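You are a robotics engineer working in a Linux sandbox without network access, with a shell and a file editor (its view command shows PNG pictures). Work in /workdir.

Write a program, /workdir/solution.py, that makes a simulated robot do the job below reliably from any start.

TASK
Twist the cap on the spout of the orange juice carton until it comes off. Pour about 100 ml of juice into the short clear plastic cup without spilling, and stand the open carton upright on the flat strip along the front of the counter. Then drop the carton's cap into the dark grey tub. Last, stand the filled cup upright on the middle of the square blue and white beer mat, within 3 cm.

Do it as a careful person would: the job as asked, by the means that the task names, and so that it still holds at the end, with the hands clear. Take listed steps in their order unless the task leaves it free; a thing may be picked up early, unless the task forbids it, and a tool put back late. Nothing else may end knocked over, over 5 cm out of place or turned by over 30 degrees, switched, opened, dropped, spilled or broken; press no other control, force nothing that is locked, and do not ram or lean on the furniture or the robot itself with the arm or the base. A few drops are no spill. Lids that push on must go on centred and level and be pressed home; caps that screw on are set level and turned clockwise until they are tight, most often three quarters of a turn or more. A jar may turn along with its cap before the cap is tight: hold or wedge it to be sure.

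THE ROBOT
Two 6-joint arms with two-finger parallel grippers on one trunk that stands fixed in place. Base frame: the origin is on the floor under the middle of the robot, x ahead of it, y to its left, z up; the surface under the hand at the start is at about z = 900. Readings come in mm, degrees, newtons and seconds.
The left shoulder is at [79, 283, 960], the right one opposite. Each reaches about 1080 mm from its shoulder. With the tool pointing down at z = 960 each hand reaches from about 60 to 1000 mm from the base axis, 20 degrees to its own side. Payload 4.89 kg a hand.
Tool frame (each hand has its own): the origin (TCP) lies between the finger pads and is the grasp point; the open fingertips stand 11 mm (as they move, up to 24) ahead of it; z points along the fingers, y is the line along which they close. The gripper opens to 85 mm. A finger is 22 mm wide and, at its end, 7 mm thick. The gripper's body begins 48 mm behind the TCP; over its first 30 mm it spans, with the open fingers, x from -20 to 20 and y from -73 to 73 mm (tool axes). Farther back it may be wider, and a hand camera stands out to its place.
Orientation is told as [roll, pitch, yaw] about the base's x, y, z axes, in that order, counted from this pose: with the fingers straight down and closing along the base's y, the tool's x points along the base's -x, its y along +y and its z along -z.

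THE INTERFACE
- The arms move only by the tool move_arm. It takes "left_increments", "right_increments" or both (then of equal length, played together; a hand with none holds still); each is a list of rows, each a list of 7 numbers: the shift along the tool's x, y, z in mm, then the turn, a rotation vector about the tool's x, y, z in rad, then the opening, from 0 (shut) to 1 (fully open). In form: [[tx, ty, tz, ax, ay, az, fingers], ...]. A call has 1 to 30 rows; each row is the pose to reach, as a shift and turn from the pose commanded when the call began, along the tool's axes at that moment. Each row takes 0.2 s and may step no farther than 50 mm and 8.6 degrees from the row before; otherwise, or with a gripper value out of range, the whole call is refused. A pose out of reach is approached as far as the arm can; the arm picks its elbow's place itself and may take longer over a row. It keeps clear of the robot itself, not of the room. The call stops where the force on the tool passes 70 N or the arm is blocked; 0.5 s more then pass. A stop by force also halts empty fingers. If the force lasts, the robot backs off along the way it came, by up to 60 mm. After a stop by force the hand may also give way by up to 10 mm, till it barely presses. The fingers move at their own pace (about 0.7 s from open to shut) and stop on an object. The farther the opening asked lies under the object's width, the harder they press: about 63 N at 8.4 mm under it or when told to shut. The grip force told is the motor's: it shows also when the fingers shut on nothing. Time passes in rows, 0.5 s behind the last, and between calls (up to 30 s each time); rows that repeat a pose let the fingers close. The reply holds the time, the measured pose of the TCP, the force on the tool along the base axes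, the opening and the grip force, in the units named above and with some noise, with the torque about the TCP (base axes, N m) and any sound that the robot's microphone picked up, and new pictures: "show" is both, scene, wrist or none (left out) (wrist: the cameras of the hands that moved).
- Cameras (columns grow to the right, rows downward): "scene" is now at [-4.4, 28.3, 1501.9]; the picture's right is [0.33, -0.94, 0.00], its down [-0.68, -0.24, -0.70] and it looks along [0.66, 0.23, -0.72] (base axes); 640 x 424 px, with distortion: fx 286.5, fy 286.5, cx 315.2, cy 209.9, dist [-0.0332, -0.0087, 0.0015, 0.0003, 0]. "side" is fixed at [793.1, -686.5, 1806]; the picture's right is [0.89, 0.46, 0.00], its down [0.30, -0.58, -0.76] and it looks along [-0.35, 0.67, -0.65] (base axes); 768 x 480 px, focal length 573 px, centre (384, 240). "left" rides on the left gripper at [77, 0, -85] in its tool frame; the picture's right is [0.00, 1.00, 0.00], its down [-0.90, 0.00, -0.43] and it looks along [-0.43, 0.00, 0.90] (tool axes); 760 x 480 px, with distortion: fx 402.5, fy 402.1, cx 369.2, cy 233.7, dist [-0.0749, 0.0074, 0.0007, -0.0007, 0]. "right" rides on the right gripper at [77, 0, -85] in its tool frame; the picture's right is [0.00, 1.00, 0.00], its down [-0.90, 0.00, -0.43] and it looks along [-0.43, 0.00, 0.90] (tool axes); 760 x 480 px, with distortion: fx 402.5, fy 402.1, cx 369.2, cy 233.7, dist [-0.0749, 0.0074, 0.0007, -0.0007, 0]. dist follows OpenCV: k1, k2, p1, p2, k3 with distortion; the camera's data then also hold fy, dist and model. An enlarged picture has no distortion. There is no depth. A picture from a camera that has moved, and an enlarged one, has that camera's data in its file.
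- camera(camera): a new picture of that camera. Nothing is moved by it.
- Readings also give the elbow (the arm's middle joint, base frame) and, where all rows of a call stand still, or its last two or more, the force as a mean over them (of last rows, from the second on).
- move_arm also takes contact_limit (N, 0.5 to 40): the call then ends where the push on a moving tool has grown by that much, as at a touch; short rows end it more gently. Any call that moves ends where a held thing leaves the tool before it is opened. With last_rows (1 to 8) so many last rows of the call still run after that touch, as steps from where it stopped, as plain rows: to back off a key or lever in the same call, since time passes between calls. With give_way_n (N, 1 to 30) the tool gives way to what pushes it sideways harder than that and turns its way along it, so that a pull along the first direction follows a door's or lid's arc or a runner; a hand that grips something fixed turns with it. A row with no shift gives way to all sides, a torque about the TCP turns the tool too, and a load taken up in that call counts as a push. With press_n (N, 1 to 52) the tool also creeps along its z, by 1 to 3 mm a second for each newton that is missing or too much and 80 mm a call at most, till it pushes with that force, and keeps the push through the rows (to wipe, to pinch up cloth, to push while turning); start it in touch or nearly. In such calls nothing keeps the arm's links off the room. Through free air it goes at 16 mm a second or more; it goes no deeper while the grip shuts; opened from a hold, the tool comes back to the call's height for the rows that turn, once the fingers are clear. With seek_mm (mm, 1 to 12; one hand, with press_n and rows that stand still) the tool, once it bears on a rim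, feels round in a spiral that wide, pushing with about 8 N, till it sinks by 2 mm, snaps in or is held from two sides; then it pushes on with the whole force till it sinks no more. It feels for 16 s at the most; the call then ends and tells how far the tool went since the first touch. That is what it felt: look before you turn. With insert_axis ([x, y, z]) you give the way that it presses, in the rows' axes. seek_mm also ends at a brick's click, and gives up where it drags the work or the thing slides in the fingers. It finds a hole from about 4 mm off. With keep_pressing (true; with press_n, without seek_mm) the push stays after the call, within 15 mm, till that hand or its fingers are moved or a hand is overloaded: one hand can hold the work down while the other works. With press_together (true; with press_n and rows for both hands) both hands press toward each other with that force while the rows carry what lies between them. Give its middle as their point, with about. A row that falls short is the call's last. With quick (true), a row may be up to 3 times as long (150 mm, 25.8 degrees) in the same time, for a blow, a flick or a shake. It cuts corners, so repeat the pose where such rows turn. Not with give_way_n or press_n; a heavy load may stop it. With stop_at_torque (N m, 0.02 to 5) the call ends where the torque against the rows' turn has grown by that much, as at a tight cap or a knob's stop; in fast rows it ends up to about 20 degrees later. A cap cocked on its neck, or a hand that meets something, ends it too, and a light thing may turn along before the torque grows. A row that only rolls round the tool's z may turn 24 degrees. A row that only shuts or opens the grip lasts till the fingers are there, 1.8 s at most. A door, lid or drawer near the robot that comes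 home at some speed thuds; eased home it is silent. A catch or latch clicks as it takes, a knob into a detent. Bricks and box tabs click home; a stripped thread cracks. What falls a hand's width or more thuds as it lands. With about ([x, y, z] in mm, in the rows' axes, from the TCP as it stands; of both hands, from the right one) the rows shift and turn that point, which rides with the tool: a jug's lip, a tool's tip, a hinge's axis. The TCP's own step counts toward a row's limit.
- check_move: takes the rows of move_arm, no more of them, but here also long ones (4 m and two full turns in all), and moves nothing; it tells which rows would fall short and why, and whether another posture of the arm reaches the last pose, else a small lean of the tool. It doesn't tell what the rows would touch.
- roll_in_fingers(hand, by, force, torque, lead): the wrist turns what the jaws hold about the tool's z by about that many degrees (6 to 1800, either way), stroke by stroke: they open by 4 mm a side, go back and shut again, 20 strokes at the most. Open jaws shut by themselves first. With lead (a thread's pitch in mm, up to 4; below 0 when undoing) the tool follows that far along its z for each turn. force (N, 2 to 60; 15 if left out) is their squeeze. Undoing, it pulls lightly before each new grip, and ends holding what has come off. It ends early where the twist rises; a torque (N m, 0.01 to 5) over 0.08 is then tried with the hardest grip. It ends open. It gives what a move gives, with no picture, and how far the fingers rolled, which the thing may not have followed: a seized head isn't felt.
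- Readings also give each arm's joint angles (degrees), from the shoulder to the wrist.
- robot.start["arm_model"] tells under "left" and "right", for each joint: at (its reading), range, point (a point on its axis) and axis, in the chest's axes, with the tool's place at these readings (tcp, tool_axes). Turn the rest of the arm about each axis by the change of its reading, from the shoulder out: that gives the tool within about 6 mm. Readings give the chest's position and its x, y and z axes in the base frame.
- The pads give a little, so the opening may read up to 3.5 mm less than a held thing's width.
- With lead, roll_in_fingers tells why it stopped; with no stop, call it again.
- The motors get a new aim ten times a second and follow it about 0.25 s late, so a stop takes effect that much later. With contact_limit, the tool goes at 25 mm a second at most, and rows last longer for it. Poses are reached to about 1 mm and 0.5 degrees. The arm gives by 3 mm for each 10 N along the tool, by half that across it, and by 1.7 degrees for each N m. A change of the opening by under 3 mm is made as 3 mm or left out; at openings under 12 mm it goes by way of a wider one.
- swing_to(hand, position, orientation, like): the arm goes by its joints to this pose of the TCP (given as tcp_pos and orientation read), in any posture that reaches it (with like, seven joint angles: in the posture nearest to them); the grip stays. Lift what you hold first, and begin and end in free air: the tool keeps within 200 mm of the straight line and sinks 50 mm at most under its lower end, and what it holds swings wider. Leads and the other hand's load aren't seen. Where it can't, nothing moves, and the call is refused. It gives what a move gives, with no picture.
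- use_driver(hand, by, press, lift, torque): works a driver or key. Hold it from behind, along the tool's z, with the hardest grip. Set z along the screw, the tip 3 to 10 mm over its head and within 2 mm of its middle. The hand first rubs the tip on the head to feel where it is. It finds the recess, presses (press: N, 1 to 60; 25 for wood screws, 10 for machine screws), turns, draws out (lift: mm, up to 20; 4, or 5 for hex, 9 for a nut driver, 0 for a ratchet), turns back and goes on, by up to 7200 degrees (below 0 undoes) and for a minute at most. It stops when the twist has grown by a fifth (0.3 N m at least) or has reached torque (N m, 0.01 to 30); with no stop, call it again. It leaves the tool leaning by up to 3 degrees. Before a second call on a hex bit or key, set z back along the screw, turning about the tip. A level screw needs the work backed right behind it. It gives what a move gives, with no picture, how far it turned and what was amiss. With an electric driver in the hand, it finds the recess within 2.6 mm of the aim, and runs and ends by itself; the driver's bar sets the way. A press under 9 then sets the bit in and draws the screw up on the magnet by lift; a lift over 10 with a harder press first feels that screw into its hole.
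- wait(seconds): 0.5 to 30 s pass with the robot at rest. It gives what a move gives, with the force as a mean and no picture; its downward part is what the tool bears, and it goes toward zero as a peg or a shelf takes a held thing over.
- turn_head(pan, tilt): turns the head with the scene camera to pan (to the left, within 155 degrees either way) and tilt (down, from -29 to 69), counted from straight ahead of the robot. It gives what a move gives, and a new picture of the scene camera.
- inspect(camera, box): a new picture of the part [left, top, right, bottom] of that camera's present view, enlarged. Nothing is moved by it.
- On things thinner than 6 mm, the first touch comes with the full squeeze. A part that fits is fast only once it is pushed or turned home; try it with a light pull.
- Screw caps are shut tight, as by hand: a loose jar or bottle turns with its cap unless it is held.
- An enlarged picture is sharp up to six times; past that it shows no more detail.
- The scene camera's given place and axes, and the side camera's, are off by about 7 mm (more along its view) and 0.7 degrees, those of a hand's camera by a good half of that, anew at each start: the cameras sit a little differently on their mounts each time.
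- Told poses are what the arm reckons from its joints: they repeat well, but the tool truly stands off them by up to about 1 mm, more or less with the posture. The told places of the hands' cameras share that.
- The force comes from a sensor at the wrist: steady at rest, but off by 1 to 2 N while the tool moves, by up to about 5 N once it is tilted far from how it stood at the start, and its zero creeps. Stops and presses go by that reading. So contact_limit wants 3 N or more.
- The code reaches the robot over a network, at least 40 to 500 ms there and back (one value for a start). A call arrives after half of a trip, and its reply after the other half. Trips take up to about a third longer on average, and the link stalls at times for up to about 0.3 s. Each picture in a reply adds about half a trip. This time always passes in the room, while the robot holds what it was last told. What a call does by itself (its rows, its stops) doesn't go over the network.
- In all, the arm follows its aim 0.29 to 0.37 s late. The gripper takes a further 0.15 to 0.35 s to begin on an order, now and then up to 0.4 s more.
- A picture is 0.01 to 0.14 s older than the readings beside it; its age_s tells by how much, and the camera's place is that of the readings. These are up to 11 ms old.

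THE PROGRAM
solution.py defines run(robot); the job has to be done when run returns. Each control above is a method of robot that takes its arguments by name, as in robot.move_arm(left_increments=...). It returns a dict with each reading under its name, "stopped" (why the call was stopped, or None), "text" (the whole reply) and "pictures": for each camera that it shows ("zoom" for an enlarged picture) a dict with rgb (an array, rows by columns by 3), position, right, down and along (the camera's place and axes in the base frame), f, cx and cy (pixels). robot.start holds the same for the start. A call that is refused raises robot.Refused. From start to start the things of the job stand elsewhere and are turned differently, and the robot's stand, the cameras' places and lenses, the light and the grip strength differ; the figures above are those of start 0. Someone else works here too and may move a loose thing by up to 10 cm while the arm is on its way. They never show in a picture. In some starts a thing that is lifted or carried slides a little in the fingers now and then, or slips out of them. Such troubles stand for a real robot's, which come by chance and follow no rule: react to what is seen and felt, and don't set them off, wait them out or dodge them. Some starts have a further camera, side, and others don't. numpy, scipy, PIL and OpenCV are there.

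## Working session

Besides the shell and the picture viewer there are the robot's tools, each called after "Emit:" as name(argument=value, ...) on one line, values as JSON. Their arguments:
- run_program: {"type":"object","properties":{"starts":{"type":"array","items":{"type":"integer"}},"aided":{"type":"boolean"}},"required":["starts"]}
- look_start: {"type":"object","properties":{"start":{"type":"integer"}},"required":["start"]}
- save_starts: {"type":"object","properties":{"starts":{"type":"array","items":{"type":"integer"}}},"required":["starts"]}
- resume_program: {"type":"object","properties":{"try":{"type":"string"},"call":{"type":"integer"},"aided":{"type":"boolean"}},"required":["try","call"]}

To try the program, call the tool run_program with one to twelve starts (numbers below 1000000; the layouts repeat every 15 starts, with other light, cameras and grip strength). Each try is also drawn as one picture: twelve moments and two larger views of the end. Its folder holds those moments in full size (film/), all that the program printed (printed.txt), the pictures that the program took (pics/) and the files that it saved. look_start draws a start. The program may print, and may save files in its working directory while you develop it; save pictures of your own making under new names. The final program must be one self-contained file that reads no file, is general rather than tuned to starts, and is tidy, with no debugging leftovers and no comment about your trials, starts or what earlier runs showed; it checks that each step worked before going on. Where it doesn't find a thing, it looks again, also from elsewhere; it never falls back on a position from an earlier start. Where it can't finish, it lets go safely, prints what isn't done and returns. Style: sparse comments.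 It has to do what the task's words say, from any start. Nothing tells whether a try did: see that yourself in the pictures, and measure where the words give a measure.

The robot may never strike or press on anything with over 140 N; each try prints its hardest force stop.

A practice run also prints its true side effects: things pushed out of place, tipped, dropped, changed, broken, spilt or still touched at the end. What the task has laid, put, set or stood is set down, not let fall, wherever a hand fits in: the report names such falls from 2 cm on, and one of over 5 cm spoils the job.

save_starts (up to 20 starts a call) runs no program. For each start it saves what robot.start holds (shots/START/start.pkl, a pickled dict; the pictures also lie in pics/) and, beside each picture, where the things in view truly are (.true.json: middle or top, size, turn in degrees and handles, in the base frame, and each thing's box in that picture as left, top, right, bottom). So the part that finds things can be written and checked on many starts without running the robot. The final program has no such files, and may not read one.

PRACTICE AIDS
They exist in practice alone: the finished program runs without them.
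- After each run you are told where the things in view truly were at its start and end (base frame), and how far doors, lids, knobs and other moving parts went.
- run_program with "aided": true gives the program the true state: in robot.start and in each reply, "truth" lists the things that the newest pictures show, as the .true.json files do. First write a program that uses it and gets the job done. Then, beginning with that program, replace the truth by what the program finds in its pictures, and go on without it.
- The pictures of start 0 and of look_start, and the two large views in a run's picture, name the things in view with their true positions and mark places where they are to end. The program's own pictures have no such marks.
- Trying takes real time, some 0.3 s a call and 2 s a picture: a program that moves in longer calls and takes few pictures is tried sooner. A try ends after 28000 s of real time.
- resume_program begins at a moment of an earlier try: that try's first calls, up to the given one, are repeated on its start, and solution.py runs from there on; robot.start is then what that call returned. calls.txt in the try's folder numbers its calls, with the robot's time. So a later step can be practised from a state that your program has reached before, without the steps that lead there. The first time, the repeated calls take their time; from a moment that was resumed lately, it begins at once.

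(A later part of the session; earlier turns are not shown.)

```bash
cd /workdir && sed -n 1,420p src/d_job.py
```

```text
# ---------------------------------------------------------------- the job

CARTON_GRIP, CARTON_SQUEEZE, CARTON_RADIUS = 125.0, 9.5, 49.0
CUP_GRIP, CUP_WIDTH, CUP_SQUEEZE, CUP_DIP = 50.0, 75.5, 6.0, 20.0
CAP_GRIP, CAP_SQUEEZE = 17.0, 6.0
CARRY = 15.0
FIRST_TILT = 55.0  # even a brimful carton gives less than the wanted amount here


def carton_pose(place, yaw, lift=0.0, back=0.0, dip=0.0):
    return over(place, CARTON_GRIP + lift) - back * toward(yaw), side_axes(yaw, dip)


def carton_way_in(place, yaw):
    """The poses from which the carton is looked at, come at and gripped."""
    return [carton_pose(place, yaw, 175, 90, 15), carton_pose(place, yaw, 0, 80), carton_pose(place, yaw)]


def cup_pose(place, yaw, lift=0.0, back=0.0):
    return over(place, CUP_GRIP + lift) - back * toward(yaw), side_axes(yaw, CUP_DIP)


def cup_way_in(place, yaw):
    """The poses from which the cup is looked at, come at and gripped."""
    return [cup_pose(place, yaw, 100, 100), cup_pose(place, yaw, 15, 90), cup_pose(place, yaw)]


def top_pose(arm, place, height):
    return over(place, height), down_axes(bearing(place - arm.base))


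class Job:
    def __init__(self, robot):
        self.robot = robot
        self.readings = dict(robot.start)
        self.pictures = dict(robot.start.get('pictures') or {})
        self.left, self.right = Arm(self, 'left'), Arm(self, 'right')
        self.head, self.scene_shift = None, np.zeros(3)
        self.front = self.carton = self.cap = self.cup = self.tub = self.mat = None
        self.carton_yaw = self.seat = None
        self.tilt, self.aimed, self.poured = 0.0, False, 0.0
        self.cells = grid(*SEARCH_AREA, 4.0, 0.0)
        self.plain = np.zeros(self.cells.shape[:2], bool)
        self.cluttered = np.zeros(self.cells.shape[:2], bool)
        self.free = np.zeros(self.cells.shape[:2])
        self.margin = 0.0

    def call(self, name, **arguments):
        reply = getattr(self.robot, name)(**arguments)
        if name not in ('camera', 'inspect'):
            self.readings.update(reply)
            self.pictures = {}
        self.pictures.update(reply.get('pictures') or {})
        if self.left.held == 'cap':
            self.cap = self.left.pose[0]
        return reply

    # ------------------------------------------------------------ looking

    def picture(self, camera):
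        if camera not in self.pictures:
            self.call('camera', camera=camera)
        return self.pictures[camera]

    def scene(self):
        self.head = View(self.picture('scene'), self.scene_shift)
        return self.head

    def face(self, point):
        ray = point - self.head.eye
        tilt = math.degrees(math.atan2(-ray[2], math.hypot(*ray[:2])))
        self.call('turn_head', pan=round(float(bearing(ray)), 1), tilt=round(min(tilt, 68.0), 1))
        return self.scene()

    def zoom(self, point, reach):
        """An enlarged scene picture that shows at least that many mm to each side of a point."""
        if not self.head.shows(point, 30):
            self.face(point)
        size = self.head.size
        half = size / 2 * np.clip(2 * reach * self.head.scale(point) / size[1], 1 / 6, 0.9)
        middle = np.clip(self.head.pixel(point), half, size - half)
        self.call('inspect', camera='scene', box=[int(v) for v in (*(middle - half), *(middle + half))])
        return View(self.pictures['zoom'], self.scene_shift)

    def tie_scene(self, seen, known):
        """Correct the scene camera by a point whose place a hand has found."""
        ray = unit(seen - self.head.eye)
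        error = known - seen
        self.scene_shift = self.scene_shift + error - ray * (error @ ray)

    def blinds(self):
        """Balls for what stands between the scene camera and the counter."""
        balls = [self.left.balls, self.right.balls]
        if self.carton is not None:
            balls.append([[*over(self.carton, h), CARTON_RADIUS] for h in np.linspace(25, CARTON_TOP, 7)])
        return np.vstack(balls)

    def look_round(self):
        """Bring the tub, the mat and the map of the bare counter up to date."""
        view, blinds = self.scene(), self.blinds()
        tub, mat = find_tub(view), find_mat(view)
        if tub is not None and not hidden(view.eye, tub, blinds):
            self.tub = tub
        if mat is not None and not hidden(view.eye, mat, blinds):
            self.mat = mat
        depth = self.depth(self.cells)
        seen = view.shows(self.cells, 6) & ~hidden(view.eye, self.cells, blinds) & (depth > 15)
        solid = (view.sample(view.sat, self.cells) > 0.4) | (view.sample(view.val, self.cells) < 0.3 * view.white)
        self.cluttered[seen] = ndimage.binary_opening(solid & seen, np.ones((7, 7)))[seen]
        self.plain[seen] = plain_ground(view, self.cells)[seen]
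        bare = (self.plain | (depth < STRIP_DEPTH)) & (depth > 0) & ~self.cluttered
        specks, _ = ndimage.label(~bare)
        self.free = 4.0 * ndimage.distance_transform_edt(bare | (np.bincount(specks.ravel())[specks] < 12))

    def depth(self, points):
        """How far points lie behind the counter's front edge."""
        return (points - self.front[0]) @ self.front[1]

    def free_round(self, points):
        """The radius of even counter round points."""
        index = (points[..., :2] - self.cells[0, 0, :2]) / 4.0
        return ndimage.map_coordinates(self.free, np.moveaxis(index, -1, 0), order=0)

    def search(self, name, finder):
        """Look for a thing with the head, turning it and clearing the view if need be."""
        found = finder(self.scene())
        for aim in ((500, 50), (500, 350), (500, -300)):
            if found is not None:
                return found
            for arm in (self.left, self.right):
                if not arm.held:
                    self.rest(arm)
            found = finder(self.face(over(aim, 0)))
            if found is None:
                found = finder(self.zoom(over(aim, 0), 250))
        if found is None:
            raise Trouble(f'the {name} is not to be seen')
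        return found

    # ------------------------------------------------------------ planning

    def posts(self, skip=()):
        """What stands on the counter, as upright cylinders."""
        things = {'carton': (self.carton, SPOUT_TOP + 5, CARTON_RADIUS), 'cup': (self.cup, CUP_HEIGHT, CUP_RIM),
                  'tub': (self.tub, TUB_HEIGHT, TUB_RADIUS + 4)}
        posts = [[*place[:2], height, radius] for name, (place, height, radius) in things.items()
                 if place is not None and name not in skip]
        others = self.cells[::5, ::5][self.cluttered[::5, ::5]]
        for place, _, _ in things.values():
            if place is not None:
                others = others[apart(others, place + 25 * toward(bearing(place - self.head.eye))) > 110]
        return np.array([MAST, *posts, *([x, y, 50, 15] for x, y, _ in others)])

    def gaps(self, arm, poses, posts, posture=None, alone=False):
        """The gap that an arm keeps at each of many poses; below 0 where it cannot go."""
        balls, within = arm.model(poses, posture)
        gaps = np.full(within.shape, -100.0)
        gaps[within] = room(balls[within], posts)
        if self.front is not None:
            gaps = np.minimum(gaps, -self.depth(balls[..., 0, :3]) - SHOULDER_RADIUS)
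        if not alone:
            gaps[within] = np.minimum(gaps[within], arms_gap(balls[within], arm.other.balls) - self.margin)
        return gaps

    def best_yaw(self, arm, place, poses_at, posts, yaws=None, alone=False):
        """The heading from which an arm best comes at a place from the side, and its cost."""
        direct = bearing(place - arm.base)
        cost, yaw = min(
            (abs(swerve) + 15 * danger(self.gaps(arm, trace(poses_at(place, direct + swerve)), posts, SIDE, alone).min()),
             direct + swerve) for swerve in (np.arange(-60, 61, 10.0) if yaws is None else wrap(yaws - direct)))
        return yaw, cost

    def best_top(self, arm, place, height, posts):
        """The tool axes with which an arm best comes down to that height over a place, and the gap it keeps."""
        options = []
        for swerve, lean in itertools.product(range(-90, 91, 30), range(-20, 21, 10)):
            axes = down_axes(bearing(place - arm.base) + swerve) @ turn([0, 1, 0], lean)
            gap = self.gaps(arm, trace([(over(place, height + rise), axes) for rise in (85, 0)]), posts, DOWN).min()
            options.append((abs(swerve) + 3 * abs(lean) - 20 * min(gap, 22), axes, gap))
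        return min(options, key=lambda o: o[0])[1:]

    def access_cost(self, arm, poses, posts):
        """What it costs to take each of some poses, at many places."""
        return 15 * danger(np.min([self.gaps(arm, pose, posts) for pose in poses], 0))

    # ------------------------------------------------------------ moving

    def travel(self, arm, goal, **options):
        """Go to a pose by the way that keeps best clear of everything."""
        def raised(pose, height):
            if pose[0][2] >= COUNTER + height:
                return pose
            return over(pose[0], height), pose[1]

        def cost(way):
            return (1 + danger(self.gaps(arm, trace([now, *way]), posts))).sum()

        now, posts = arm.pose, self.posts()
        level = max(now[0][2], goal[0][2]) - COUNTER
        ways = [[goal]]
        for height in {level, max(level, 160), max(level, TRAVEL_HEIGHT)}:
            up, down = raised(now, height), raised(goal, height)
            middle, axes = between(up, down, [0.5])[0]
            ways += [[down, goal], [up, down, goal]]
            for bulge in ([140, 0, 0], [0, 140 * arm.outward, 0]):
                ways += [[(middle + bulge, axes), down, goal], [up, (middle + bulge, axes), down, goal]]
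        for way in sorted(ways, key=cost)[:6]:
            if arm.reaches(way):
                return arm.go(*way, **options)
        self.margin += 10
        raise Trouble(f'the {arm.hand} arm finds no way')

    def back_off(self, arm):
        """Open an empty hand and draw it out of what it may be round."""
        tcp = arm.pose[0]
        near = room(np.array([[*tcp, 0]]), self.posts()) < 25
        if arm.posture == DOWN:
            if near or tcp[2] < COUNTER + 60:
                arm.release(max(45.0, arm.opening * FULL_GAP + 15))
                arm.shift(70 * UP, speed=100)
        elif near or arm.opening < 1:
            arm.release()
            arm.shift(-80 * toward(arm.heading) + 10 * UP, speed=70)

    def rest(self, arm, posture=None):
        """Take a hand up and to its own side, into that posture."""
        def pose(kind):
            if kind == DOWN:
                return over(arm.base + [420, 30 * arm.outward, 0], TRAVEL_HEIGHT + 40), down_axes(0)
            return over(arm.base + [530, 40 * arm.outward, 0], TRAVEL_HEIGHT + 20), side_axes(10 * arm.outward, 10)

        if not arm.held:
            self.back_off(arm)
        if np.linalg.norm(arm.pose[0] - pose(arm.posture)[0]) > 30:
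            self.travel(arm, pose(arm.posture))
        if posture and posture != arm.posture:
            arm.swing(pose(posture), posture)
            arm.opening = 1.0

    # ------------------------------------------------------------ the carton

    def sight_carton(self):
        """Take the standing carton's exact place from the right hand's camera."""
        near = find_carton(self.right.view(), around(self.carton, 120))
        if near is None or apart(near[0], self.carton) > 35 or abs(wrap(near[1] - self.carton_yaw, 90)) > 12:
            raise Trouble('the carton does not stand where it was')
        self.carton, self.carton_yaw = near

    def turn_carton(self, yaw):
        """Turn the carton by its top, so that a side faces that heading."""
        arm = self.right
        self.rest(arm, DOWN)
        direct = bearing(self.carton - arm.base)
        first = direct + wrap(self.carton_yaw - direct, 90)
        self.travel(arm, (over(self.carton, CARTON_TOP + 70), down_axes(first)), show='wrist')
        self.sight_carton()
        first += wrap(self.carton_yaw - first, 90)
        hold = over(self.carton, CARTON_TOP - 18)
        arm.go((hold + 45 * UP, down_axes(first)), speed=80)
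        if arm.go((hold, down_axes(first)), touch=4) and arm.pose[0][2] > hold[2] + 5:
            raise Trouble("the fingers met the carton's top")
        arm.fingers(2 * CARTON_HALF - 5)
        arm.go((hold, down_axes(first + wrap(yaw - first, 90))), spin=20)
        arm.release()
        self.rest(arm, SIDE)

    def take_carton(self):
        arm = self.right
        arm.check_hold()
        if arm.held:
            return
        self.back_off(arm)
        if arm.posture != SIDE:
            self.rest(arm, SIDE)
        for last in (False, True):
            self.carton, self.carton_yaw = self.search('standing carton', find_carton)
            posts = self.posts(['carton'])
            yaw, cost = self.best_yaw(arm, self.carton, carton_way_in, posts, self.carton_yaw + np.arange(4) * 90.0)
            easiest, least = self.best_yaw(arm, self.carton, carton_way_in, posts)
            if last or cost < least + 500:
                break
            self.turn_carton(easiest)
        seen = self.carton - self.scene_shift
        self.travel(arm, carton_way_in(self.carton, yaw)[0], show='wrist')
        self.sight_carton()
        _, before, hold = carton_way_in(self.carton, yaw + wrap(self.carton_yaw - yaw, 90))
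        arm.go(before, speed=150, show='scene')
        again = find_carton(self.scene(), around(self.carton, 200))
        if again:
            if apart(again[0] - self.scene_shift, seen) > 6:
                raise Trouble('the carton has been moved')
            self.tie_scene(again[0], self.carton)
        if arm.go(hold, touch=4) and apart(arm.pose[0], self.carton) > 4:
            arm.go(before, speed=80)
            raise Trouble('the hand met something before the carton')
        arm.fingers(2 * CARTON_HALF + 2)
        arm.grip('carton', 2 * CARTON_HALF, CARTON_SQUEEZE)
        self.seat = Seat(arm.view(), *arm.pose)
        self.carton = arm.pose[0]

    def carton_slid(self):
        """How far the spout has moved in the hand since the carton was gripped."""
        tcp, axes = self.right.pose
        seen = self.seat.update(self.right.view(), tcp, axes)
        if not seen:
            # The print can't be made out once the carton leans close up to the camera.
            self.seat.state = np.array([min(self.seat.state[0], -6), 0, 14.0])
        self.carton = tcp + axes @ self.seat.place([0, 0, 0])
        spout = [SPOUT_TOP - CARTON_GRIP, 0, 0]
        return float(np.linalg.norm(self.seat.place(spout) - spout)) if seen else math.inf

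    def upright(self, place, yaw, lift=CARRY):
        """The hand's pose that holds the carton, as it sits in the fingers, upright over a place."""
        axes = side_axes(yaw, np.clip(self.seat.state[2], -13, 25))
        foot = self.seat.place([[-CARTON_GRIP, 0, CARTON_HALF], [-CARTON_GRIP, 0, -CARTON_HALF]]) @ axes.T
        return over(place - foot.mean(0), lift - foot[:, 2].min()), axes

    def lower_carton(self):
        """Stand the held carton upright where it is, and ease the grip."""
        arm, place, yaw = self.right, self.carton, self.right.heading
        for last in (False, False, True):
            pivot = self.seat.state[2]
            if not arm.go(self.upright(place, yaw, -20), speed=10, touch=6, show='wrist'):
                raise Trouble('the carton did not meet the counter')
            self.carton_slid()
            if last or abs(self.seat.state[2] - pivot) < 5:
                break
            arm.go(self.upright(place, yaw), speed=40, spin=15)
        self.carton_yaw = yaw
        arm.release(2 * CARTON_HALF + 6)

    def carton_routes(self):
        self.carton_slid()
        return Routes(self, self.right, carton_pose, self.carton, CARTON_RADIUS, SPOUT_TOP)

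    def carry_carton(self, way):
        """Carry the carton low over the counter, making up for any slide in the fingers."""
        arm, stops = self.right, strides(way)
        for _ in range(len(stops) + 20):
            level = self.upright(self.carton, arm.heading)
            if abs(level[0][2] - arm.pose[0][2]) > 4 or np.abs(level[1] - arm.pose[1]).max() > 0.08:
                arm.go(level, speed=40, spin=15, show='wrist')
            elif stops:
                touched = arm.go(*(self.upright(*stop) for stop in stops[:7]), speed=100, spin=25, touch=3, show='wrist')
                off = [apart(place, self.carton) + 4 * abs(wrap(yaw - arm.heading)) for place, yaw in stops[:7]]
                stops = stops[np.argmin(off) + (min(off) < 10) if touched else 7:]
            else:
                return
            if self.carton_slid() > 40:
                break
        self.lower_carton()
        raise Trouble('the carton has slid in the fingers')

    def strip_cost(self, places, depth):
        """What it costs to stand the carton at places, for one on the strip about that far from the edge."""
        return (0.5 * abs(self.depth(places) - depth) + 5000 * (abs(self.depth(places) - STRIP_DEPTH / 2) > 50)
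                + 10 * danger(self.free_round(places) - CARTON_HALF)
                + 10 * danger(apart(places, self.mat) - MAT_HALF - CARTON_RADIUS))

    def bench_carton(self):
        """Stand the carton where both hands reach it and it leaves the way to the cup free, and grip it anew."""
        def access(places, yaws):
            holding, _ = arm.model(carton_pose(places, yaws))
            cost = self.access_cost(arm, carton_way_in(places, yaws), self.posts(['carton'])) / 10
            for height in (SPOUT_TOP + 50, TRAVEL_HEIGHT + 40):
                twisting, within = self.left.model(top_pose(self.left, places, height), DOWN)
                cost += 8 * danger(np.where(within, arms_gap(holding, twisting), 0))
            return cost

        arm, routes = self.right, self.carton_routes()
        aside = routes.places[:, 1] - (self.left.base[1] + arm.base[1]) / 2
        self.carry_carton(routes.best(self.strip_cost(routes.places, 140) + abs(aside + 20) + np.maximum(aside, 0), access))
        self.lower_carton()
        self.carton_slid()
        arm.go(carton_pose(self.carton, self.carton_yaw), speed=50, spin=15)
        arm.grip('carton', 2 * CARTON_HALF, CARTON_SQUEEZE)
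        if self.carton_slid() > 12:
            raise Trouble('the carton sits askew in the fingers')

    # ------------------------------------------------------------ the cup

    def cup_guesses(self):
        """Places where the scene camera sees something like the cup, the likeliest first."""
        if self.cup is not None:
            yield from (place for place, _ in find_cups(self.zoom(self.cup, 130), self.cup, 150))
        for row in ((950, 0), (950, 450)), ((550, 0), (550, 400), (550, -400)):
            rough, close = [], []
            for aim in row:
                rough += find_cups(self.zoom(over(aim, CUP_HEIGHT), 190), aim, 260, least=0.22)
            for place, _ in rough:
                if all(apart(place, other) > 60 for other in (self.tub, *(c[0] for c in close))):
                    close += find_cups(self.zoom(place, 80), place, 15, least=0.3)
            yield from (place for place, _ in sorted(close, key=lambda c: -c[1])[:3])

    def take_cup(self, arm):
        arm.check_hold()
        if arm.held:
            return
        self.back_off(arm)
        if arm.posture != SIDE:
            self.rest(arm, SIDE)
        for guess in self.cup_guesses():
            yaw, cost = self.best_yaw(arm, guess, cup_way_in, self.posts(['cup']))
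            if cost > 4000:
                continue
            self.travel(arm, cup_way_in(guess, yaw)[0], show='wrist')
            high = arm.view()
            found = find_cups(high, guess, 50, least=0.3)
            if not found:
                continue
            arm.go(cup_way_in(found[0][0], yaw)[1], speed=120, show='wrist')
            cup = fit_rim([high, arm.view()], found[0][0], 25)
            if cup is None:
                continue
            self.cup, foot = cup, cup[2] - COUNTER - CUP_HEIGHT
            if arm.go(cup_pose(cup, yaw, foot, 60), cup_pose(cup, yaw, foot), touch=4) and apart(arm.pose[0], cup) > 5:
                raise Trouble('the hand met something before the cup')
            arm.grip('cup', CUP_WIDTH, CUP_SQUEEZE)
```

```bash
cd /workdir && sed -n 421,830p src/d_job.py
```

```text
            return
        raise Trouble('the cup is not to be found')

    def cup_routes(self, arm):
        return Routes(self, arm, cup_pose, arm.pose[0], CUP_RIM, CUP_HEIGHT)

    def carry_cup(self, arm, way):
        """Carry the cup low over the counter, making up for any slide in the fingers."""
        stops = strides(way)
        for first in range(0, len(stops) - 1, 6):
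            lift = arm.pose[0][2] - COUNTER - CUP_GRIP
            rim = fit_rim([arm.view()], arm.pose[0], 15, lift - 24, lift + 7)
            sag = 12.0 if rim is None else max(COUNTER + CUP_HEIGHT + lift - rim[2], 0.0)
            poses = [cup_pose(*stop, CARRY + sag) for stop in stops[first:first + 7]]
            try:
                if CARRY + sag > lift + 4:
                    arm.go(poses[0], speed=40)
                arm.go(*poses[1:], speed=100, spin=25, show='wrist')
            finally:
                self.cup = over(arm.pose[0], CUP_HEIGHT)

    def stand_cup(self, arm):
        """Set the held cup down, draw back and see that it stands."""
        (tcp, axes), yaw = arm.pose, arm.heading
        arm.go(cup_pose(tcp, yaw, -8), speed=10, touch=3)
        arm.release()
        arm.go((arm.pose[0] - 50 * toward(yaw), axes), cup_pose(tcp, yaw, 25, 80), speed=70, show='wrist')
        found = find_cups(arm.view(), tcp, 30, least=0.25)
        if not found:
            raise Trouble('the cup does not stand where it was set down')
        self.cup = found[0][0]

    def plan_serving(self, posts):
        """The arm that best takes the cup to the mat, and the poses that it passes."""
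        options = []
        for arm in (self.left, self.right):
            (take, cost), (put, more) = (self.best_yaw(arm, place, cup_way_in, posts, alone=True)
                                         for place in (self.cup, self.mat))
            poses = trace(cup_way_in(self.cup, take) + cup_way_in(self.mat, put)[::-1])
            tight = 200 * ramp(self.gaps(arm, poses, posts, SIDE, alone=True).min(), 60, 0)
            options.append((cost + more + tight, arm, poses))
        return min(options, key=lambda o: o[0])[1:]

    # ------------------------------------------------------------ the cap

    def cap_guesses(self):
        """Places where the scene camera sees something like the cap, the nearest to where it fell first."""
        for aim in (self.cap, (450, 350), (450, -250), (850, 350), (850, -250)):
            view = self.zoom(over(aim, 0), 230)
            caps = [c for c in find_caps(view, CAP_HEIGHT / 2)
                    if self.depth(c) > 0 and not hidden(view.eye, c, self.blinds())]
            yield from sorted(caps, key=lambda c: apart(c, self.cap))
        yield over(self.cap, CAP_HEIGHT / 2)

    def pick_cap(self):
        """Pick up the fallen cap."""
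        arm = self.left
        self.rest(arm, DOWN)
        arm.opening = 55 / FULL_GAP
        for cap in self.cap_guesses():
            axes, gap = self.best_top(arm, cap, 25, self.posts())
            if gap < -12:
                continue
            sights = []
            for height in (110, 50):
                self.travel(arm, (over(cap, height), axes), show='wrist')
                view = arm.view()
                caps = [c for c in find_caps(view, CAP_HEIGHT / 2) if apart(c, cap) < height]
                if not caps:
                    break
                cap = caps[0]
                sights.append((view.eye, unit(cap - view.eye)))
            else:
                cap = crossing(*sights, COUNTER + np.arange(-15, 15.0))
                arm.go((over(cap, 45), axes), speed=60)
                if arm.go((cap + (CAP_GRIP - 8) * UP, axes), speed=15, touch=4):
                    arm.shift(4 * UP)
                arm.grip('cap', 2 * CAP_RADIUS, CAP_SQUEEZE)
                arm.shift(25 * UP, speed=60)
                return
        raise Trouble('the cap is not to be found')

    def twist_cap(self):
        """Twist the cap off the held carton; tells whether there was one on it."""
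        arm = self.left
        self.back_off(arm)
        self.take_carton()
        if arm.posture != DOWN:
            self.rest(arm, DOWN)
        spout, axes = top_pose(arm, self.carton, CAP_MIDDLE)
        arm.opening = 50 / FULL_GAP
        self.travel(arm, (spout + 90 * UP, axes))
        arm.go((spout + 45 * UP, axes), speed=100, show='wrist')
        caps = [c for c in find_caps(arm.view(), CAP_MIDDLE) if apart(c, spout) < 35]
        if not caps:
            return False
        arm.go((caps[0] + 35 * UP, axes), speed=60)
        arm.go((caps[0] + CAP_GRIP * UP, axes), touch=5)
        if arm.pose[0][2] > caps[0][2] + CAP_GRIP + 4:
            raise Trouble('the fingers did not get round the cap')
        for _ in range(3):
            self.call('roll_in_fingers', hand=arm.hand, by=-900, force=30, torque=2.0, lead=-3)
            if arm.read('gripper_force') > 5:
                break
        if arm.read('gripper_force') < 5 or abs(arm.read('finger_gap') - 2 * CAP_RADIUS) > 5:
            raise Trouble('the cap has not come off')
        arm.opening = (2 * CAP_RADIUS - CAP_SQUEEZE) / FULL_GAP
        self.cap = caps[0]
        if arm.shift(15 * UP, touch=8) and arm.read('gripper_force') > 5:
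            raise Trouble('the cap still holds on its thread')
        arm.held = 'cap'
        arm.shift(15 * UP, speed=60)
        return True

    def park_cap(self):
        """Hold the cap low over bare counter, out of the way of the pouring and of the view."""
        arm = self.left
        places = self.cells[::4, ::4].reshape(-1, 3)
        cost = (3 * np.maximum(260 - (places - self.cup)[:, 1], 0) + 0.5 * abs(apart(places, arm.base) - 400)
                + 4 * np.maximum(80 - self.free_round(places), 0) + 2 * np.maximum(150 - self.depth(places), 0)
                + 0.3 * apart(places, arm.pose[0]) + 15 * danger(self.gaps(arm, top_pose(arm, places, 45), self.posts())))
        for place, _ in peaks(-cost, places, 15, -2000):
            pose = top_pose(arm, place, 45)
            if not hidden(self.head.eye, circle(self.cup, 60), arm.model(pose)[0]).any():
                self.travel(arm, top_pose(arm, place, 110))
                arm.go(pose, touch=5)
                return
        self.rest(arm)

    def hover_over_tub(self, axes, height):
        """Bring the cap that high over the tub's rim; tells how far the tub is from where it was."""
        arm, was = self.left, self.tub
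        self.travel(arm, (over(was, TUB_HEIGHT + height), axes), show='wrist')
        tub = find_tub(arm.view(), around(was, 200), axes[:, 0])
        if tub is None:
            self.rest(arm)
            raise Trouble('the tub is not where it was')
        self.tub = tub
        return apart(tub, was)

    # ------------------------------------------------------------ pouring

    def pour_pose(self, yaw, tilt):
        """The hand's pose with the lip over the cup, as low as the carton clears the cup and the counter."""
        axes = turn(toward(yaw), -tilt) @ side_axes(yaw)
        lip = self.seat.place([SPOUT_TOP - CARTON_GRIP, -SPOUT_RADIUS, 0])
        underside = self.seat.place([[h - CARTON_GRIP, -CARTON_HALF, z] for h in np.linspace(0, CARTON_TOP, 60)
                                     for z in (-CARTON_HALF, 0, CARTON_HALF)])
        aim = over(self.cup, 0) + toward(yaw - 90) * np.interp(tilt, [0, 35], [115, 10])
        underside = aim + (underside - lip) @ axes.T
        floor = COUNTER + CARRY + CUP_HEIGHT * ramp(apart(underside, self.cup), CUP_RIM + 25, CUP_RIM + 8)
        return aim + (floor - underside[:, 2]).max() * UP - axes @ lip, axes

    def tilt_carton(self, yaw, tilt, spin=18.0):
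        if not self.aimed:
            self.tilt = math.degrees(math.acos(min(self.right.pose[1][2, 0], 1.0)))
        count = math.ceil(abs(tilt - self.tilt) / (spin * ROW_TIME) + 1e-6)
        poses = [self.pour_pose(yaw, t) for t in np.linspace(self.tilt, tilt, count + 1)]
        self.right.go(*poses[1:], show='wrist', start=poses[0] if count == 1 and self.aimed else None)
        self.tilt = tilt
        before = self.seat.state
        slid = self.carton_slid()
        self.aimed = np.abs(self.seat.state - before).max() < 1.5
        if self.aimed:
            self.seat.state = before
        return slid

    def watch_cup(self):
        """The depth of the juice in the cup, which has to stand where it stood."""
        view = self.zoom(over(self.cup, 55), 60)
        found = find_cups(view, self.cup, 12, least=0.18)
        if not found or apart(found[0][0], self.cup) > 8:
            raise Trouble('the cup has been moved')
        depth = juice_depth(view, self.cup)
        self.poured = juice_ml(depth)
        return depth

    def dose(self, yaw):
        """Keep a thin stream running, by the rise of the juice, till enough is in the cup or on its way."""
        def head(flow):
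            return (max(flow, 0.0) / 2.1) ** 0.6

        self.watch_cup()
        past = [(self.readings['clock'], self.poured)]
        step = 1.2
        while self.tilt < 105:
            if self.tilt_carton(yaw, self.tilt + step) > 45:
                raise Trouble('the carton has slid in the fingers')
            wet = self.watch_cup() > -20
            clock = self.readings['clock']
            cycle = clock - past[-1][0]
            then, before = next((p for p in reversed(past) if clock - p[0] > 3.0), past[0])
            flow = max(self.poured - before, 0.0) / (clock - then)
            past.append((clock, self.poured))
            if self.poured + flow * (2.3 + cycle / 2) >= WANTED_ML:
                return
            wanted = np.clip((WANTED_ML - self.poured) / 6, 2.0, 5.0)
            step = np.clip(0.04 * flow * cycle + 0.6 * (head(wanted) - head(flow)), -0.5, 1.2)
            if not wet:
                step = np.interp(self.tilt, [FIRST_TILT, 72], [4.0, 1.2])
        raise Trouble('no more juice comes')

    # ------------------------------------------------------------ the steps

    def survey(self):
        for arm in (self.left, self.right):
            arm.calibrate()
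        self.scene()
        self.face(over((500, 50), 0))
        self.front = self.search("counter's edge", find_front)
        self.carton, self.carton_yaw = self.search('standing carton', find_carton)
        self.look_round()
        for arm in (self.left, self.right):
            self.rest(arm, SIDE)
        self.look_round()
        if self.tub is None:
            self.tub = self.search('tub', find_tub)
        if self.mat is None:
            self.mat = self.search('beer mat', find_mat)

    def ready_carton(self):
        self.take_carton()
        self.look_round()
        self.bench_carton()

    def fetch_cup(self):
        """Bring the cup to an even place in full view, where the right hand can pour into it."""
        arm = self.left
        self.look_round()
        self.take_cup(arm)
        routes = self.cup_routes(arm)
        places = routes.places
        span = apart(places, self.right.base)
        blind = hidden(self.head.eye, over(places, 40), self.blinds()[len(arm.balls):] + [0, 0, 0, CUP_RIM])
        cost = (np.maximum(span - 780, 0) + 10 * np.maximum(span - 900, 0) + 3 * np.maximum(600 - span, 0)
                + 4 * np.maximum(60 - self.free_round(places), 0) + 5000 * (self.free_round(places) < 38)
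                + 2 * np.maximum(190 - apart(places, self.carton), 0)
                + 3 * np.maximum(170 - apart(places, self.mat), 0) + 300 * blind)
        self.carry_cup(arm, routes.best(cost, lambda *at: self.access_cost(arm, cup_way_in(*at), self.posts(['cup']))))
        self.stand_cup(arm)
        self.rest(arm, DOWN)
        found = find_cups(self.zoom(self.cup, 90), self.cup, 35, least=0.3)
        if found:
            self.tie_scene(found[0][0], self.cup)

    def unscrew(self):
        if not self.left.held and not self.twist_cap():
            if self.cap is None:
                raise Trouble('the cap is not to be seen on the carton')
            self.pick_cap()
        self.park_cap()

    def pour(self):
        arm = self.right
        self.take_carton()
        if self.carton_slid() > 12:
            self.bench_carton()
        cup = next(self.cup_guesses(), None)
        if cup is None:
            raise Trouble('the cup is not to be seen')
        self.cup = cup
        yaw, cost = self.best_yaw(arm, cup, lambda _, a: [self.pour_pose(a, t) for t in (0, 40, 90)],
                                  self.posts(['carton', 'cup']))
        if cost > 4000:
            raise Trouble('there is no room to pour')
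        routes, beside = self.carton_routes(), self.pour_pose(yaw, 0)[0]
        way = routes.best(1000 * (apart(routes.places, beside) + abs(routes.yaws - yaw)))
        way[-1] = *beside[:2], yaw
        self.carry_carton(way)
        self.aimed = False
        try:
            self.watch_cup()
            self.tilt_carton(yaw, FIRST_TILT / 2)
            self.tilt_carton(yaw, FIRST_TILT)
            for _ in range(3):
                if self.poured > WANTED_ML - 8:
                    break
                self.dose(yaw)
                self.tilt_carton(yaw, self.tilt - 6)
                self.call('wait', seconds=1.5)
                self.watch_cup()
        finally:
            self.aimed = False
            if arm.held:
                self.tilt_carton(yaw, 0.0)
        print(f'Poured about {self.poured:.0f} ml.')

    def put_carton_back(self):
        """Stand the carton on the strip, clear of the cup's way to the mat."""
        arm = self.right
        self.take_carton()
        self.look_round()
        server, poses = self.plan_serving(self.posts(['cup', 'carton']))
        swept = server.model(poses, SIDE)[0].reshape(-1, 4)
        swept = swept[swept[:, 2] - swept[:, 3] < COUNTER + SPOUT_TOP + 20]

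        def access(places, yaws):
            spare = (apart(places[:, None], swept) - swept[:, 3]).min(1) - CARTON_RADIUS
            return self.access_cost(arm, carton_way_in(places, yaws), self.posts(['carton'])) + 4 * np.maximum(90 - spare, 0)

        routes = self.carton_routes()
        near = sum(np.maximum(220 - apart(routes.places, thing), 0) for thing in (self.mat, self.tub))
        self.carry_carton(routes.best(self.strip_cost(routes.places, STRIP_DEPTH / 2) + 2 * near, access))
        self.lower_carton()
        self.back_off(arm)
        arm.go(carton_way_in(self.carton, self.carton_yaw)[0], speed=120, show='wrist')
        self.sight_carton()
        if abs(self.depth(self.carton) - STRIP_DEPTH / 2) > STRIP_DEPTH / 2 - CARTON_RADIUS:
            raise Trouble('the carton does not stand on the strip')
        self.rest(arm)

    def bin_cap(self):
        def yellow_in_tub():
            self.travel(arm, lookout, show='wrist')
            view = arm.view()
            return view.sample(view.rgb[..., 0] - view.rgb[..., 2], floor) / view.white

        arm = self.left
        arm.check_hold()
        self.look_round()
        if not arm.held:
            self.pick_cap()
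        axes, _ = self.best_top(arm, self.tub, TUB_HEIGHT, self.posts(['tub']))
        self.hover_over_tub(axes, 70)
        lookout = self.tub - axes @ [45, 0, 75], axes
        floor = grid(*around(self.tub, 40), 1.0, CAP_HEIGHT)
        floor = floor[apart(floor, self.tub) < 40]
        before = yellow_in_tub()
        if self.hover_over_tub(axes, 35) > 10:
            raise Trouble('the tub has been moved')
        if arm.shift(-38 * UP, touch=4) and arm.pose[0][2] > COUNTER + TUB_HEIGHT + 12:
            arm.shift(50 * UP)
            raise Trouble("the hand met the tub's rim")
        arm.release(40)
        arm.shift(70 * UP, speed=120)
        change = (abs(yellow_in_tub() - before) > 0.06).sum()
        print('   change', change)
        if change < 40:
            raise Trouble('the cap is not to be seen in the tub')

    def serve_cup(self):
        for arm in (self.left, self.right):
            if not arm.held:
                self.rest(arm)
        self.look_round()
        arm = next((a for a in (self.left, self.right) if a.held), None) or self.plan_serving(self.posts(['cup']))[0]
        self.take_cup(arm)
        for _ in range(3):
            self.look_round()
            if apart(self.mat, arm.pose[0]) < 8:
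                break
            routes = self.cup_routes(arm)
            way = routes.best(1e4 * np.maximum(apart(routes.places, self.mat), 15),
                              lambda *at: self.access_cost(arm, cup_way_in(*at), self.posts(['cup'])))
            way[-1, :2] = self.mat[:2]
            self.carry_cup(arm, way)
        self.stand_cup(arm)
        self.rest(arm)
        view = self.zoom(over(self.cup, 30), 120)
        mat, cups = find_mat(view, around(self.cup, 220)), find_cups(view, self.cup, 30, least=0.3)
        if mat is None or not cups:
            raise Trouble('the cup is not to be seen on the mat')
        off = apart(mat, cups[0][0])
        self.tie_scene(cups[0][0], self.cup)
        self.mat = mat + self.cup - cups[0][0]
        if off > 18:
            raise Trouble(f'the cup stands {off:.0f} mm off the middle of the mat')
        print(f'The cup stands {off:.0f} mm from the middle of the mat.')

    def let_go(self, arm):
        """Set down what a hand holds, and take the hand away."""
        arm.check_hold()
        if arm.held in ('carton', 'cup') and self.free_round(arm.pose[0][None])[0] < 40:
            routes = self.carton_routes() if arm.held == 'carton' else self.cup_routes(arm)
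            way = routes.best(10 * danger(self.free_round(routes.places) - CARTON_HALF))
            self.carry_carton(way) if arm.held == 'carton' else self.carry_cup(arm, way)
        if arm.held:
            arm.go((over(arm.pose[0], 15), arm.pose[1]), speed=15, touch=4)
            arm.held = None
        self.rest(arm)


def run(robot):
    def attempt(name, step, *arguments):
        for _ in range(6):
            try:
                step(*arguments)
                return True
            except (Trouble, robot.Refused) as trouble:
                print(f'Trying to {name}: {trouble}.')
        return False

    job = Job(robot)
    steps = [('find the things', job.survey), ('take hold of the carton', job.ready_carton),
             ('fetch the cup', job.fetch_cup), ('twist off the cap', job.unscrew), ('pour the juice', job.pour),
             ('stand the carton on the strip', job.put_carton_back), ('drop the cap into the tub', job.bin_cap),
             ('stand the cup on the mat', job.serve_cup)]
    for index, (name, step) in enumerate(steps):
        if not attempt(name, step):
            for arm in (job.left, job.right):
                attempt(f'free the {arm.hand} hand', job.let_go, arm)
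            print('Not done:', '; '.join(name for name, _ in steps[index:]))
            return
    print('Done.')
```

```bash
cd /workdir && cat dev/hook.py; cat lg.sh; cat dev/ed.py; ls runs | tail -30; grep -h change runs/023*/log.txt runs/023*/printed.txt | head -40
```

```text
# ---- dev only
import time as _time
np.set_printoptions(precision=1, suppress=True, linewidth=200)
import builtins as _b
_log = open('log.txt', 'w')
def print(*a, **k):
    _b.print(*a, file=_log, flush=True)
    if not str(a[0]).startswith(('#', '   ')): _b.print(f'[#{_n[0]}]', *a)
_call = Job.call
_last = {}
_meta = []
_n = [0]
def _logged(self, name, **a):
    r = _call(self, name, **a)
    _n[0] += 1
    import sys
    f = sys._getframe(1); names = []
    while f:
        if f.f_code.co_name not in ('_send', 'go', 'run', '_w', 'shift', 'picture', '<module>', '_run_code', '_run_module_as_main', '<genexpr>'): names.append(f.f_code.co_name)
        f = f.f_back
    h = a.get('hand') or ('left' if 'left_increments' in a else 'right' if 'right_increments' in a or name == 'wait' else None)
    s = f"#{_n[0]} {self.readings['clock']} {name} {'<'.join(names[:3])}"
    if h:
        R = self.readings
        s += f" {h[0]} {R[h+'_tcp_pos']} F{r.get(h+'_mean force') or R[h+'_contact_force']} g{R[h+'_finger_gap']}/{R[h+'_gripper_force']}"
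    if r.get('stopped'): s += ' STOP ' + r['stopped'][:110]
    print(s)
    for t in r.get('truth') or []:
        if t['name'] in ('juice carton', 'plastic cup', 'lid', 'scrap tub', 'beer mat', 'small block'):
            v = (t['centre'], t['yaw'], t['tilt'])
            if _last.get(t['name']) != v:
                _last[t['name']] = v
                print('      T', t['name'], *v)
    for cam in r.get('pictures') or {}:
        arm = getattr(self, cam, None) if cam in ('left', 'right') else None
        _meta.append(dict(n=_n[0], cam=cam, names=names[:5], truth=dict(_last), pose=arm and arm.pose, tilt=self.tilt,
                          shift=arm.pose[1] @ arm.mount if arm else self.scene_shift, cup=self.cup))
        import pickle; pickle.dump(_meta, open('meta.pkl', 'wb'))
    return r
Job.call = _logged
def _trace(owner, name, fmt=lambda a, r: r):
    fn = getattr(owner, name) if owner else globals()[name]
    def _w(*a, **k):
        t0 = _time.process_time(); r = fn(*a, **k)
        print('      =', name, fmt(a, r), f'({_time.process_time()-t0:.1f}s)'); return r
    if owner: setattr(owner, name, _w)
    else: globals()[name] = _w
for _f in ('find_carton', 'find_mat', 'find_tub', 'find_caps', 'fit_rim', 'find_front', 'mount_error'): _trace(None, _f)
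_trace(None, 'find_cups', lambda a, r: [(p, round(s, 2)) for p, s in r])
_trace(Job, 'watch_cup', lambda a, r: f'tilt {a[0].tilt:.2f} depth {r} ml {a[0].poured:.1f}')
_trace(Seat, 'update', lambda a, r: (a[0].state, r))
_trace(Routes, 'best', lambda a, r: r[[*range(0, len(r) - 1, max(1, len(r) // 5)), -1]].round().astype(int).tolist())
_trace(Routes, '__init__')
def _map(a, r):
    j = a[0]
    im = np.dstack([j.cluttered * 255, np.minimum(j.free * 2.5, 255), j.plain * 100]).astype(np.uint8)[::-1, ::-1, ::-1]
    cv2.imwrite(f'map_{_n[0]:03d}.png', im)
    return ''
_trace(Job, 'look_round', _map)
#!/bin/bash
# lg.sh run from to
awk -v a=$2 -v b=$3 '/^#/{n=substr($1,2)+0} n>=a&&n<=b' /workdir/runs/$1/log.txt | grep -vE "= look_round|${4:-T lid}" | sed 's/array//g; s/np.float64//g; s/<attempt//; s/move_arm //; s/ (0\..s)//; s/stopped in row//; s/the force on the tool changed.*/touch/' | cut -c1-170
import re
def sub(path, old, new):
    s = open(path).read()
    assert s.count(old) == 1, (path, old, s.count(old))
    open(path, 'w').write(s.replace(old, new))
def method(path, name, new):
    s = open(path).read()
    m = re.search(r'^    def %s\(.*?(?=^    def |^    @|^    # ---|^\n^def |\Z)' % name, s, re.S | re.M)
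    open(path, 'w').write(s[:m.start()] + (new.strip('\n') + '\n\n' if new else '') + s[m.end():])
def func(path, name, new):
    s = open(path).read()
    m = re.search(r'^(def|class) %s[(:].*?(?=^def |^class |^# ---|\Z)' % name, s, re.S | re.M)
    open(path, 'w').write(s[:m.start()] + (new.strip('\n') + ('\n\n\n' if m.end() < len(s) else '\n') if new else '') + s[m.end():])
A, B, C, D = ('/workdir/src/' + n for n in ('a_head.py', 'b_see.py', 'c_arm.py', 'd_job.py'))
021_start11
021_start12
021_start13
021_start14
021_start3
021_start7
021_start8
021_start9
022_start10
022_start11
022_start13
022_start14
022_start15
022_start16
022_start17
022_start19
022_start20
022_start21
023_start15
023_start17
023_start18
023_start22
023_start23
023_start24
023_start25
023_start26
023_start27
023_start28
023_start29
023_start30
#17 51.0 move_arm lower_carton<bench_carton<ready_carton r [400.6, -19.6, 1024.7] F[-2.4, 1.8, -5.6] g66.3/55.5 STOP stopped in row 12 (right hand): the force on the tool changed by as much as was asked; the commanded pose now 
#43 94.7 move_arm stand_cup<fetch_cup<attempt l [560.0, 140.2, 952.0] F[0.1, 4.1, 3.4] g73.2/18.3 STOP stopped in row 12 (left hand): the force on the tool changed by as much as was asked; the commanded pose now l
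#123 255.8 move_arm lower_carton<put_carton_back<attempt r [418.4, -319.4, 1024.7] F[-1.9, 1.8, -4.4] g66.3/51.4 STOP stopped in row 11 (right hand): the force on the tool changed by as much as was asked; the commanded pose now 
   change 938
#153 324.9 move_arm stand_cup<serve_cup<attempt l [310.8, -134.0, 952.2] F[-0.5, 2.9, 2.8] g72.8/18.6 STOP stopped in row 12 (left hand): the force on the tool changed by as much as was asked; the commanded pose now l
#17 48.1 move_arm lower_carton<bench_carton<ready_carton r [400.6, 20.2, 1025.0] F[7.2, -3.2, -3.3] g66.1/48.3 STOP stopped in row 12 (right hand): the force on the tool changed by as much as was asked; the commanded pose now 
#42 93.4 move_arm stand_cup<fetch_cup<attempt l [780.6, -139.8, 956.9] F[-0.5, -1.6, -2.8] g73.9/23.7 STOP stopped in row 14 (left hand): the force on the tool changed by as much as was asked; the commanded pose now l
#122 266.6 move_arm carry_carton<put_carton_back<attempt r [442.0, -478.1, 1039.9] F[-0.2, -3.5, -4.5] g65.5/49.1 STOP stopped in row 7 (right hand): the force on the tool changed by as much as was asked; the commanded pose now l
#126 283.5 move_arm lower_carton<put_carton_back<attempt r [380.2, -618.7, 1025.1] F[-2.2, -2.0, -2.9] g65.5/48.9 STOP stopped in row 11 (right hand): the force on the tool changed by as much as was asked; the commanded pose now 
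   change 651
#156 356.7 move_arm stand_cup<serve_cup<attempt l [369.8, -106.3, 957.6] F[-0.3, -1.1, -4.5] g73.9/28.5 STOP stopped in row 10 (left hand): the force on the tool changed by as much as was asked; the commanded pose now l
#18 57.8 move_arm lower_carton<bench_carton<ready_carton r [420.5, -19.9, 1024.5] F[-5.2, -2.7, -5.6] g66.7/48.3 STOP stopped in row 11 (right hand): the force on the tool changed by as much as was asked; the commanded pose now 
#44 101.8 move_arm stand_cup<fetch_cup<attempt l [520.0, 179.9, 950.8] F[-0.2, -1.9, -0.4] g73.2/18.2 STOP stopped in row 14 (left hand): the force on the tool changed by as much as was asked; the commanded pose now l
#134 270.0 move_arm lower_carton<put_carton_back<attempt r [440.6, -360.0, 1026.2] F[-1.4, -2.4, -3.5] g66.5/48.9 STOP stopped in row 11 (right hand): the force on the tool changed by as much as was asked; the commanded pose now 
   change 566
#164 339.7 move_arm stand_cup<serve_cup<attempt l [430.6, -158.2, 950.8] F[0.2, -2.8, 0.4] g73.2/17.6 STOP stopped in row 12 (left hand): the force on the tool changed by as much as was asked; the commanded pose now l
#16 45.1 move_arm carry_carton<bench_carton<ready_carton r [407.1, 1.0, 1040.2] F[-3.4, 0.8, -10.6] g65.5/55.4 STOP stopped in row 4 (right hand): the force on the tool changed by as much as was asked; the commanded pose now l
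#18 47.9 move_arm carry_carton<bench_carton<ready_carton r [406.0, 10.5, 1045.4] F[-3.8, 0.8, -10.6] g65.5/54.9 STOP stopped in row 1 (right hand): the force on the tool changed by as much as was asked; the commanded pose now l
#21 54.2 move_arm lower_carton<bench_carton<ready_carton r [422.9, -18.6, 1037.1] F[-2.7, 0.9, -6.0] g65.5/54.5 STOP stopped in row 11 (right hand): the force on the tool changed by as much as was asked; the commanded pose now 
#47 96.0 move_arm stand_cup<fetch_cup<attempt l [599.6, 140.3, 952.8] F[3.3, 0.5, 3.1] g72.9/21.7 STOP stopped in row 13 (left hand): the force on the tool changed by as much as was asked; the commanded pose now l
#67 164.1 move_arm carry_carton<pour<attempt r [609.7, -99.9, 1041.1] F[-2.9, 0.9, -10.6] g65.1/55.9 STOP stopped in row 1 (right hand): the force on the tool changed by as much as was asked; the commanded pose now l
#136 257.7 move_arm carry_carton<put_carton_back<attempt r [387.4, -401.8, 1048.1] F[-2.4, 0.9, -7.9] g65.1/55.9 STOP stopped in row 4 (right hand): the force on the tool changed by as much as was asked; the commanded pose now l
#141 273.9 move_arm lower_carton<put_carton_back<attempt r [400.7, -581.3, 1039.2] F[-0.8, 1.1, -4.0] g65.1/55.9 STOP stopped in row 11 (right hand): the force on the tool changed by as much as was asked; the commanded pose now 
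   change 632
#172 343.0 move_arm stand_cup<serve_cup<attempt l [498.2, -254.1, 951.6] F[2.2, -0.6, 1.9] g72.5/19.5 STOP stopped in row 11 (left hand): the force on the tool changed by as much as was asked; the commanded pose now l
#18 53.9 move_arm lower_carton<bench_carton<ready_carton r [440.3, -0.2, 1025.7] F[5.2, -2.6, -12.2] g66.8/42.4 STOP stopped in row 11 (right hand): the force on the tool changed by as much as was asked; the commanded pose now 
#45 99.1 move_arm stand_cup<fetch_cup<attempt l [540.4, 179.7, 952.0] F[0.7, 1.4, -1.3] g73.3/19.0 STOP stopped in row 16 (left hand): the force on the tool changed by as much as was asked; the commanded pose now l
#121 226.9 move_arm carry_carton<put_carton_back<attempt r [643.9, 104.3, 1042.2] F[4.1, -3.1, -14.8] g66.8/42.5 STOP stopped in row 2 (right hand): the force on the tool changed by as much as was asked; the commanded pose now l
#126 248.9 move_arm carry_carton<put_carton_back<attempt r [483.2, -205.0, 1048.8] F[5.2, -3.3, -12.6] g66.8/42.8 STOP stopped in row 4 (right hand): the force on the tool changed by as much as was asked; the commanded pose now l
#127 251.7 move_arm lower_carton<carry_carton<put_carton_back r [482.4, -205.2, 1038.9] F[5.3, -2.2, -13.1] g66.5/42.3 STOP stopped in row 9 (right hand): the force on the tool changed by as much as was asked; the commanded pose now l
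#158 332.0 move_arm lower_carton<put_carton_back<attempt r [400.2, -580.2, 1025.2] F[4.6, -1.7, -5.5] g66.8/42.5 STOP stopped in row 11 (right hand): the force on the tool changed by as much as was asked; the commanded pose now 
   change 688
#185 393.9 move_arm stand_cup<serve_cup<attempt r [362.3, 144.5, 955.3] F[2.7, -2.6, -5.1] g73.3/22.2 STOP stopped in row 12 (right hand): the force on the tool changed by as much as was asked; the commanded pose now 
#18 53.0 move_arm lower_carton<bench_carton<ready_carton r [420.3, -20.2, 1024.9] F[3.7, 0.9, -6.4] g65.9/41.1 STOP stopped in row 12 (right hand): the force on the tool changed by as much as was asked; the commanded pose now 
#45 94.8 move_arm stand_cup<fetch_cup<attempt l [519.9, 180.8, 951.9] F[2.3, 1.4, 0.2] g73.5/20.2 STOP stopped in row 13 (left hand): the force on the tool changed by as much as was asked; the commanded pose now l
#141 262.2 move_arm lower_carton<put_carton_back<attempt r [400.2, -579.9, 1025.3] F[3.6, 2.0, -3.2] g65.5/39.6 STOP stopped in row 10 (right hand): the force on the tool changed by as much as was asked; the commanded pose now 
   change 680
#171 327.2 move_arm stand_cup<serve_cup<attempt r [476.4, -208.0, 954.9] F[4.2, -0.3, -2.0] g72.8/22.8 STOP stopped in row 11 (right hand): the force on the tool changed by as much as was asked; the commanded pose now 
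#20 58.0 move_arm lower_carton<bench_carton<ready_carton r [339.5, -20.1, 1024.8] F[-2.3, -1.6, -4.6] g65.9/63.6 STOP stopped in row 12 (right hand): the force on the tool changed by as much as was asked; the commanded pose now 
#44 96.6 move_arm stand_cup<fetch_cup<attempt l [600.2, 140.1, 950.6] F[0.2, 1.4, -1.5] g72.4/22.9 STOP stopped in row 14 (left hand): the force on the tool changed by as much as was asked; the commanded pose now l
```

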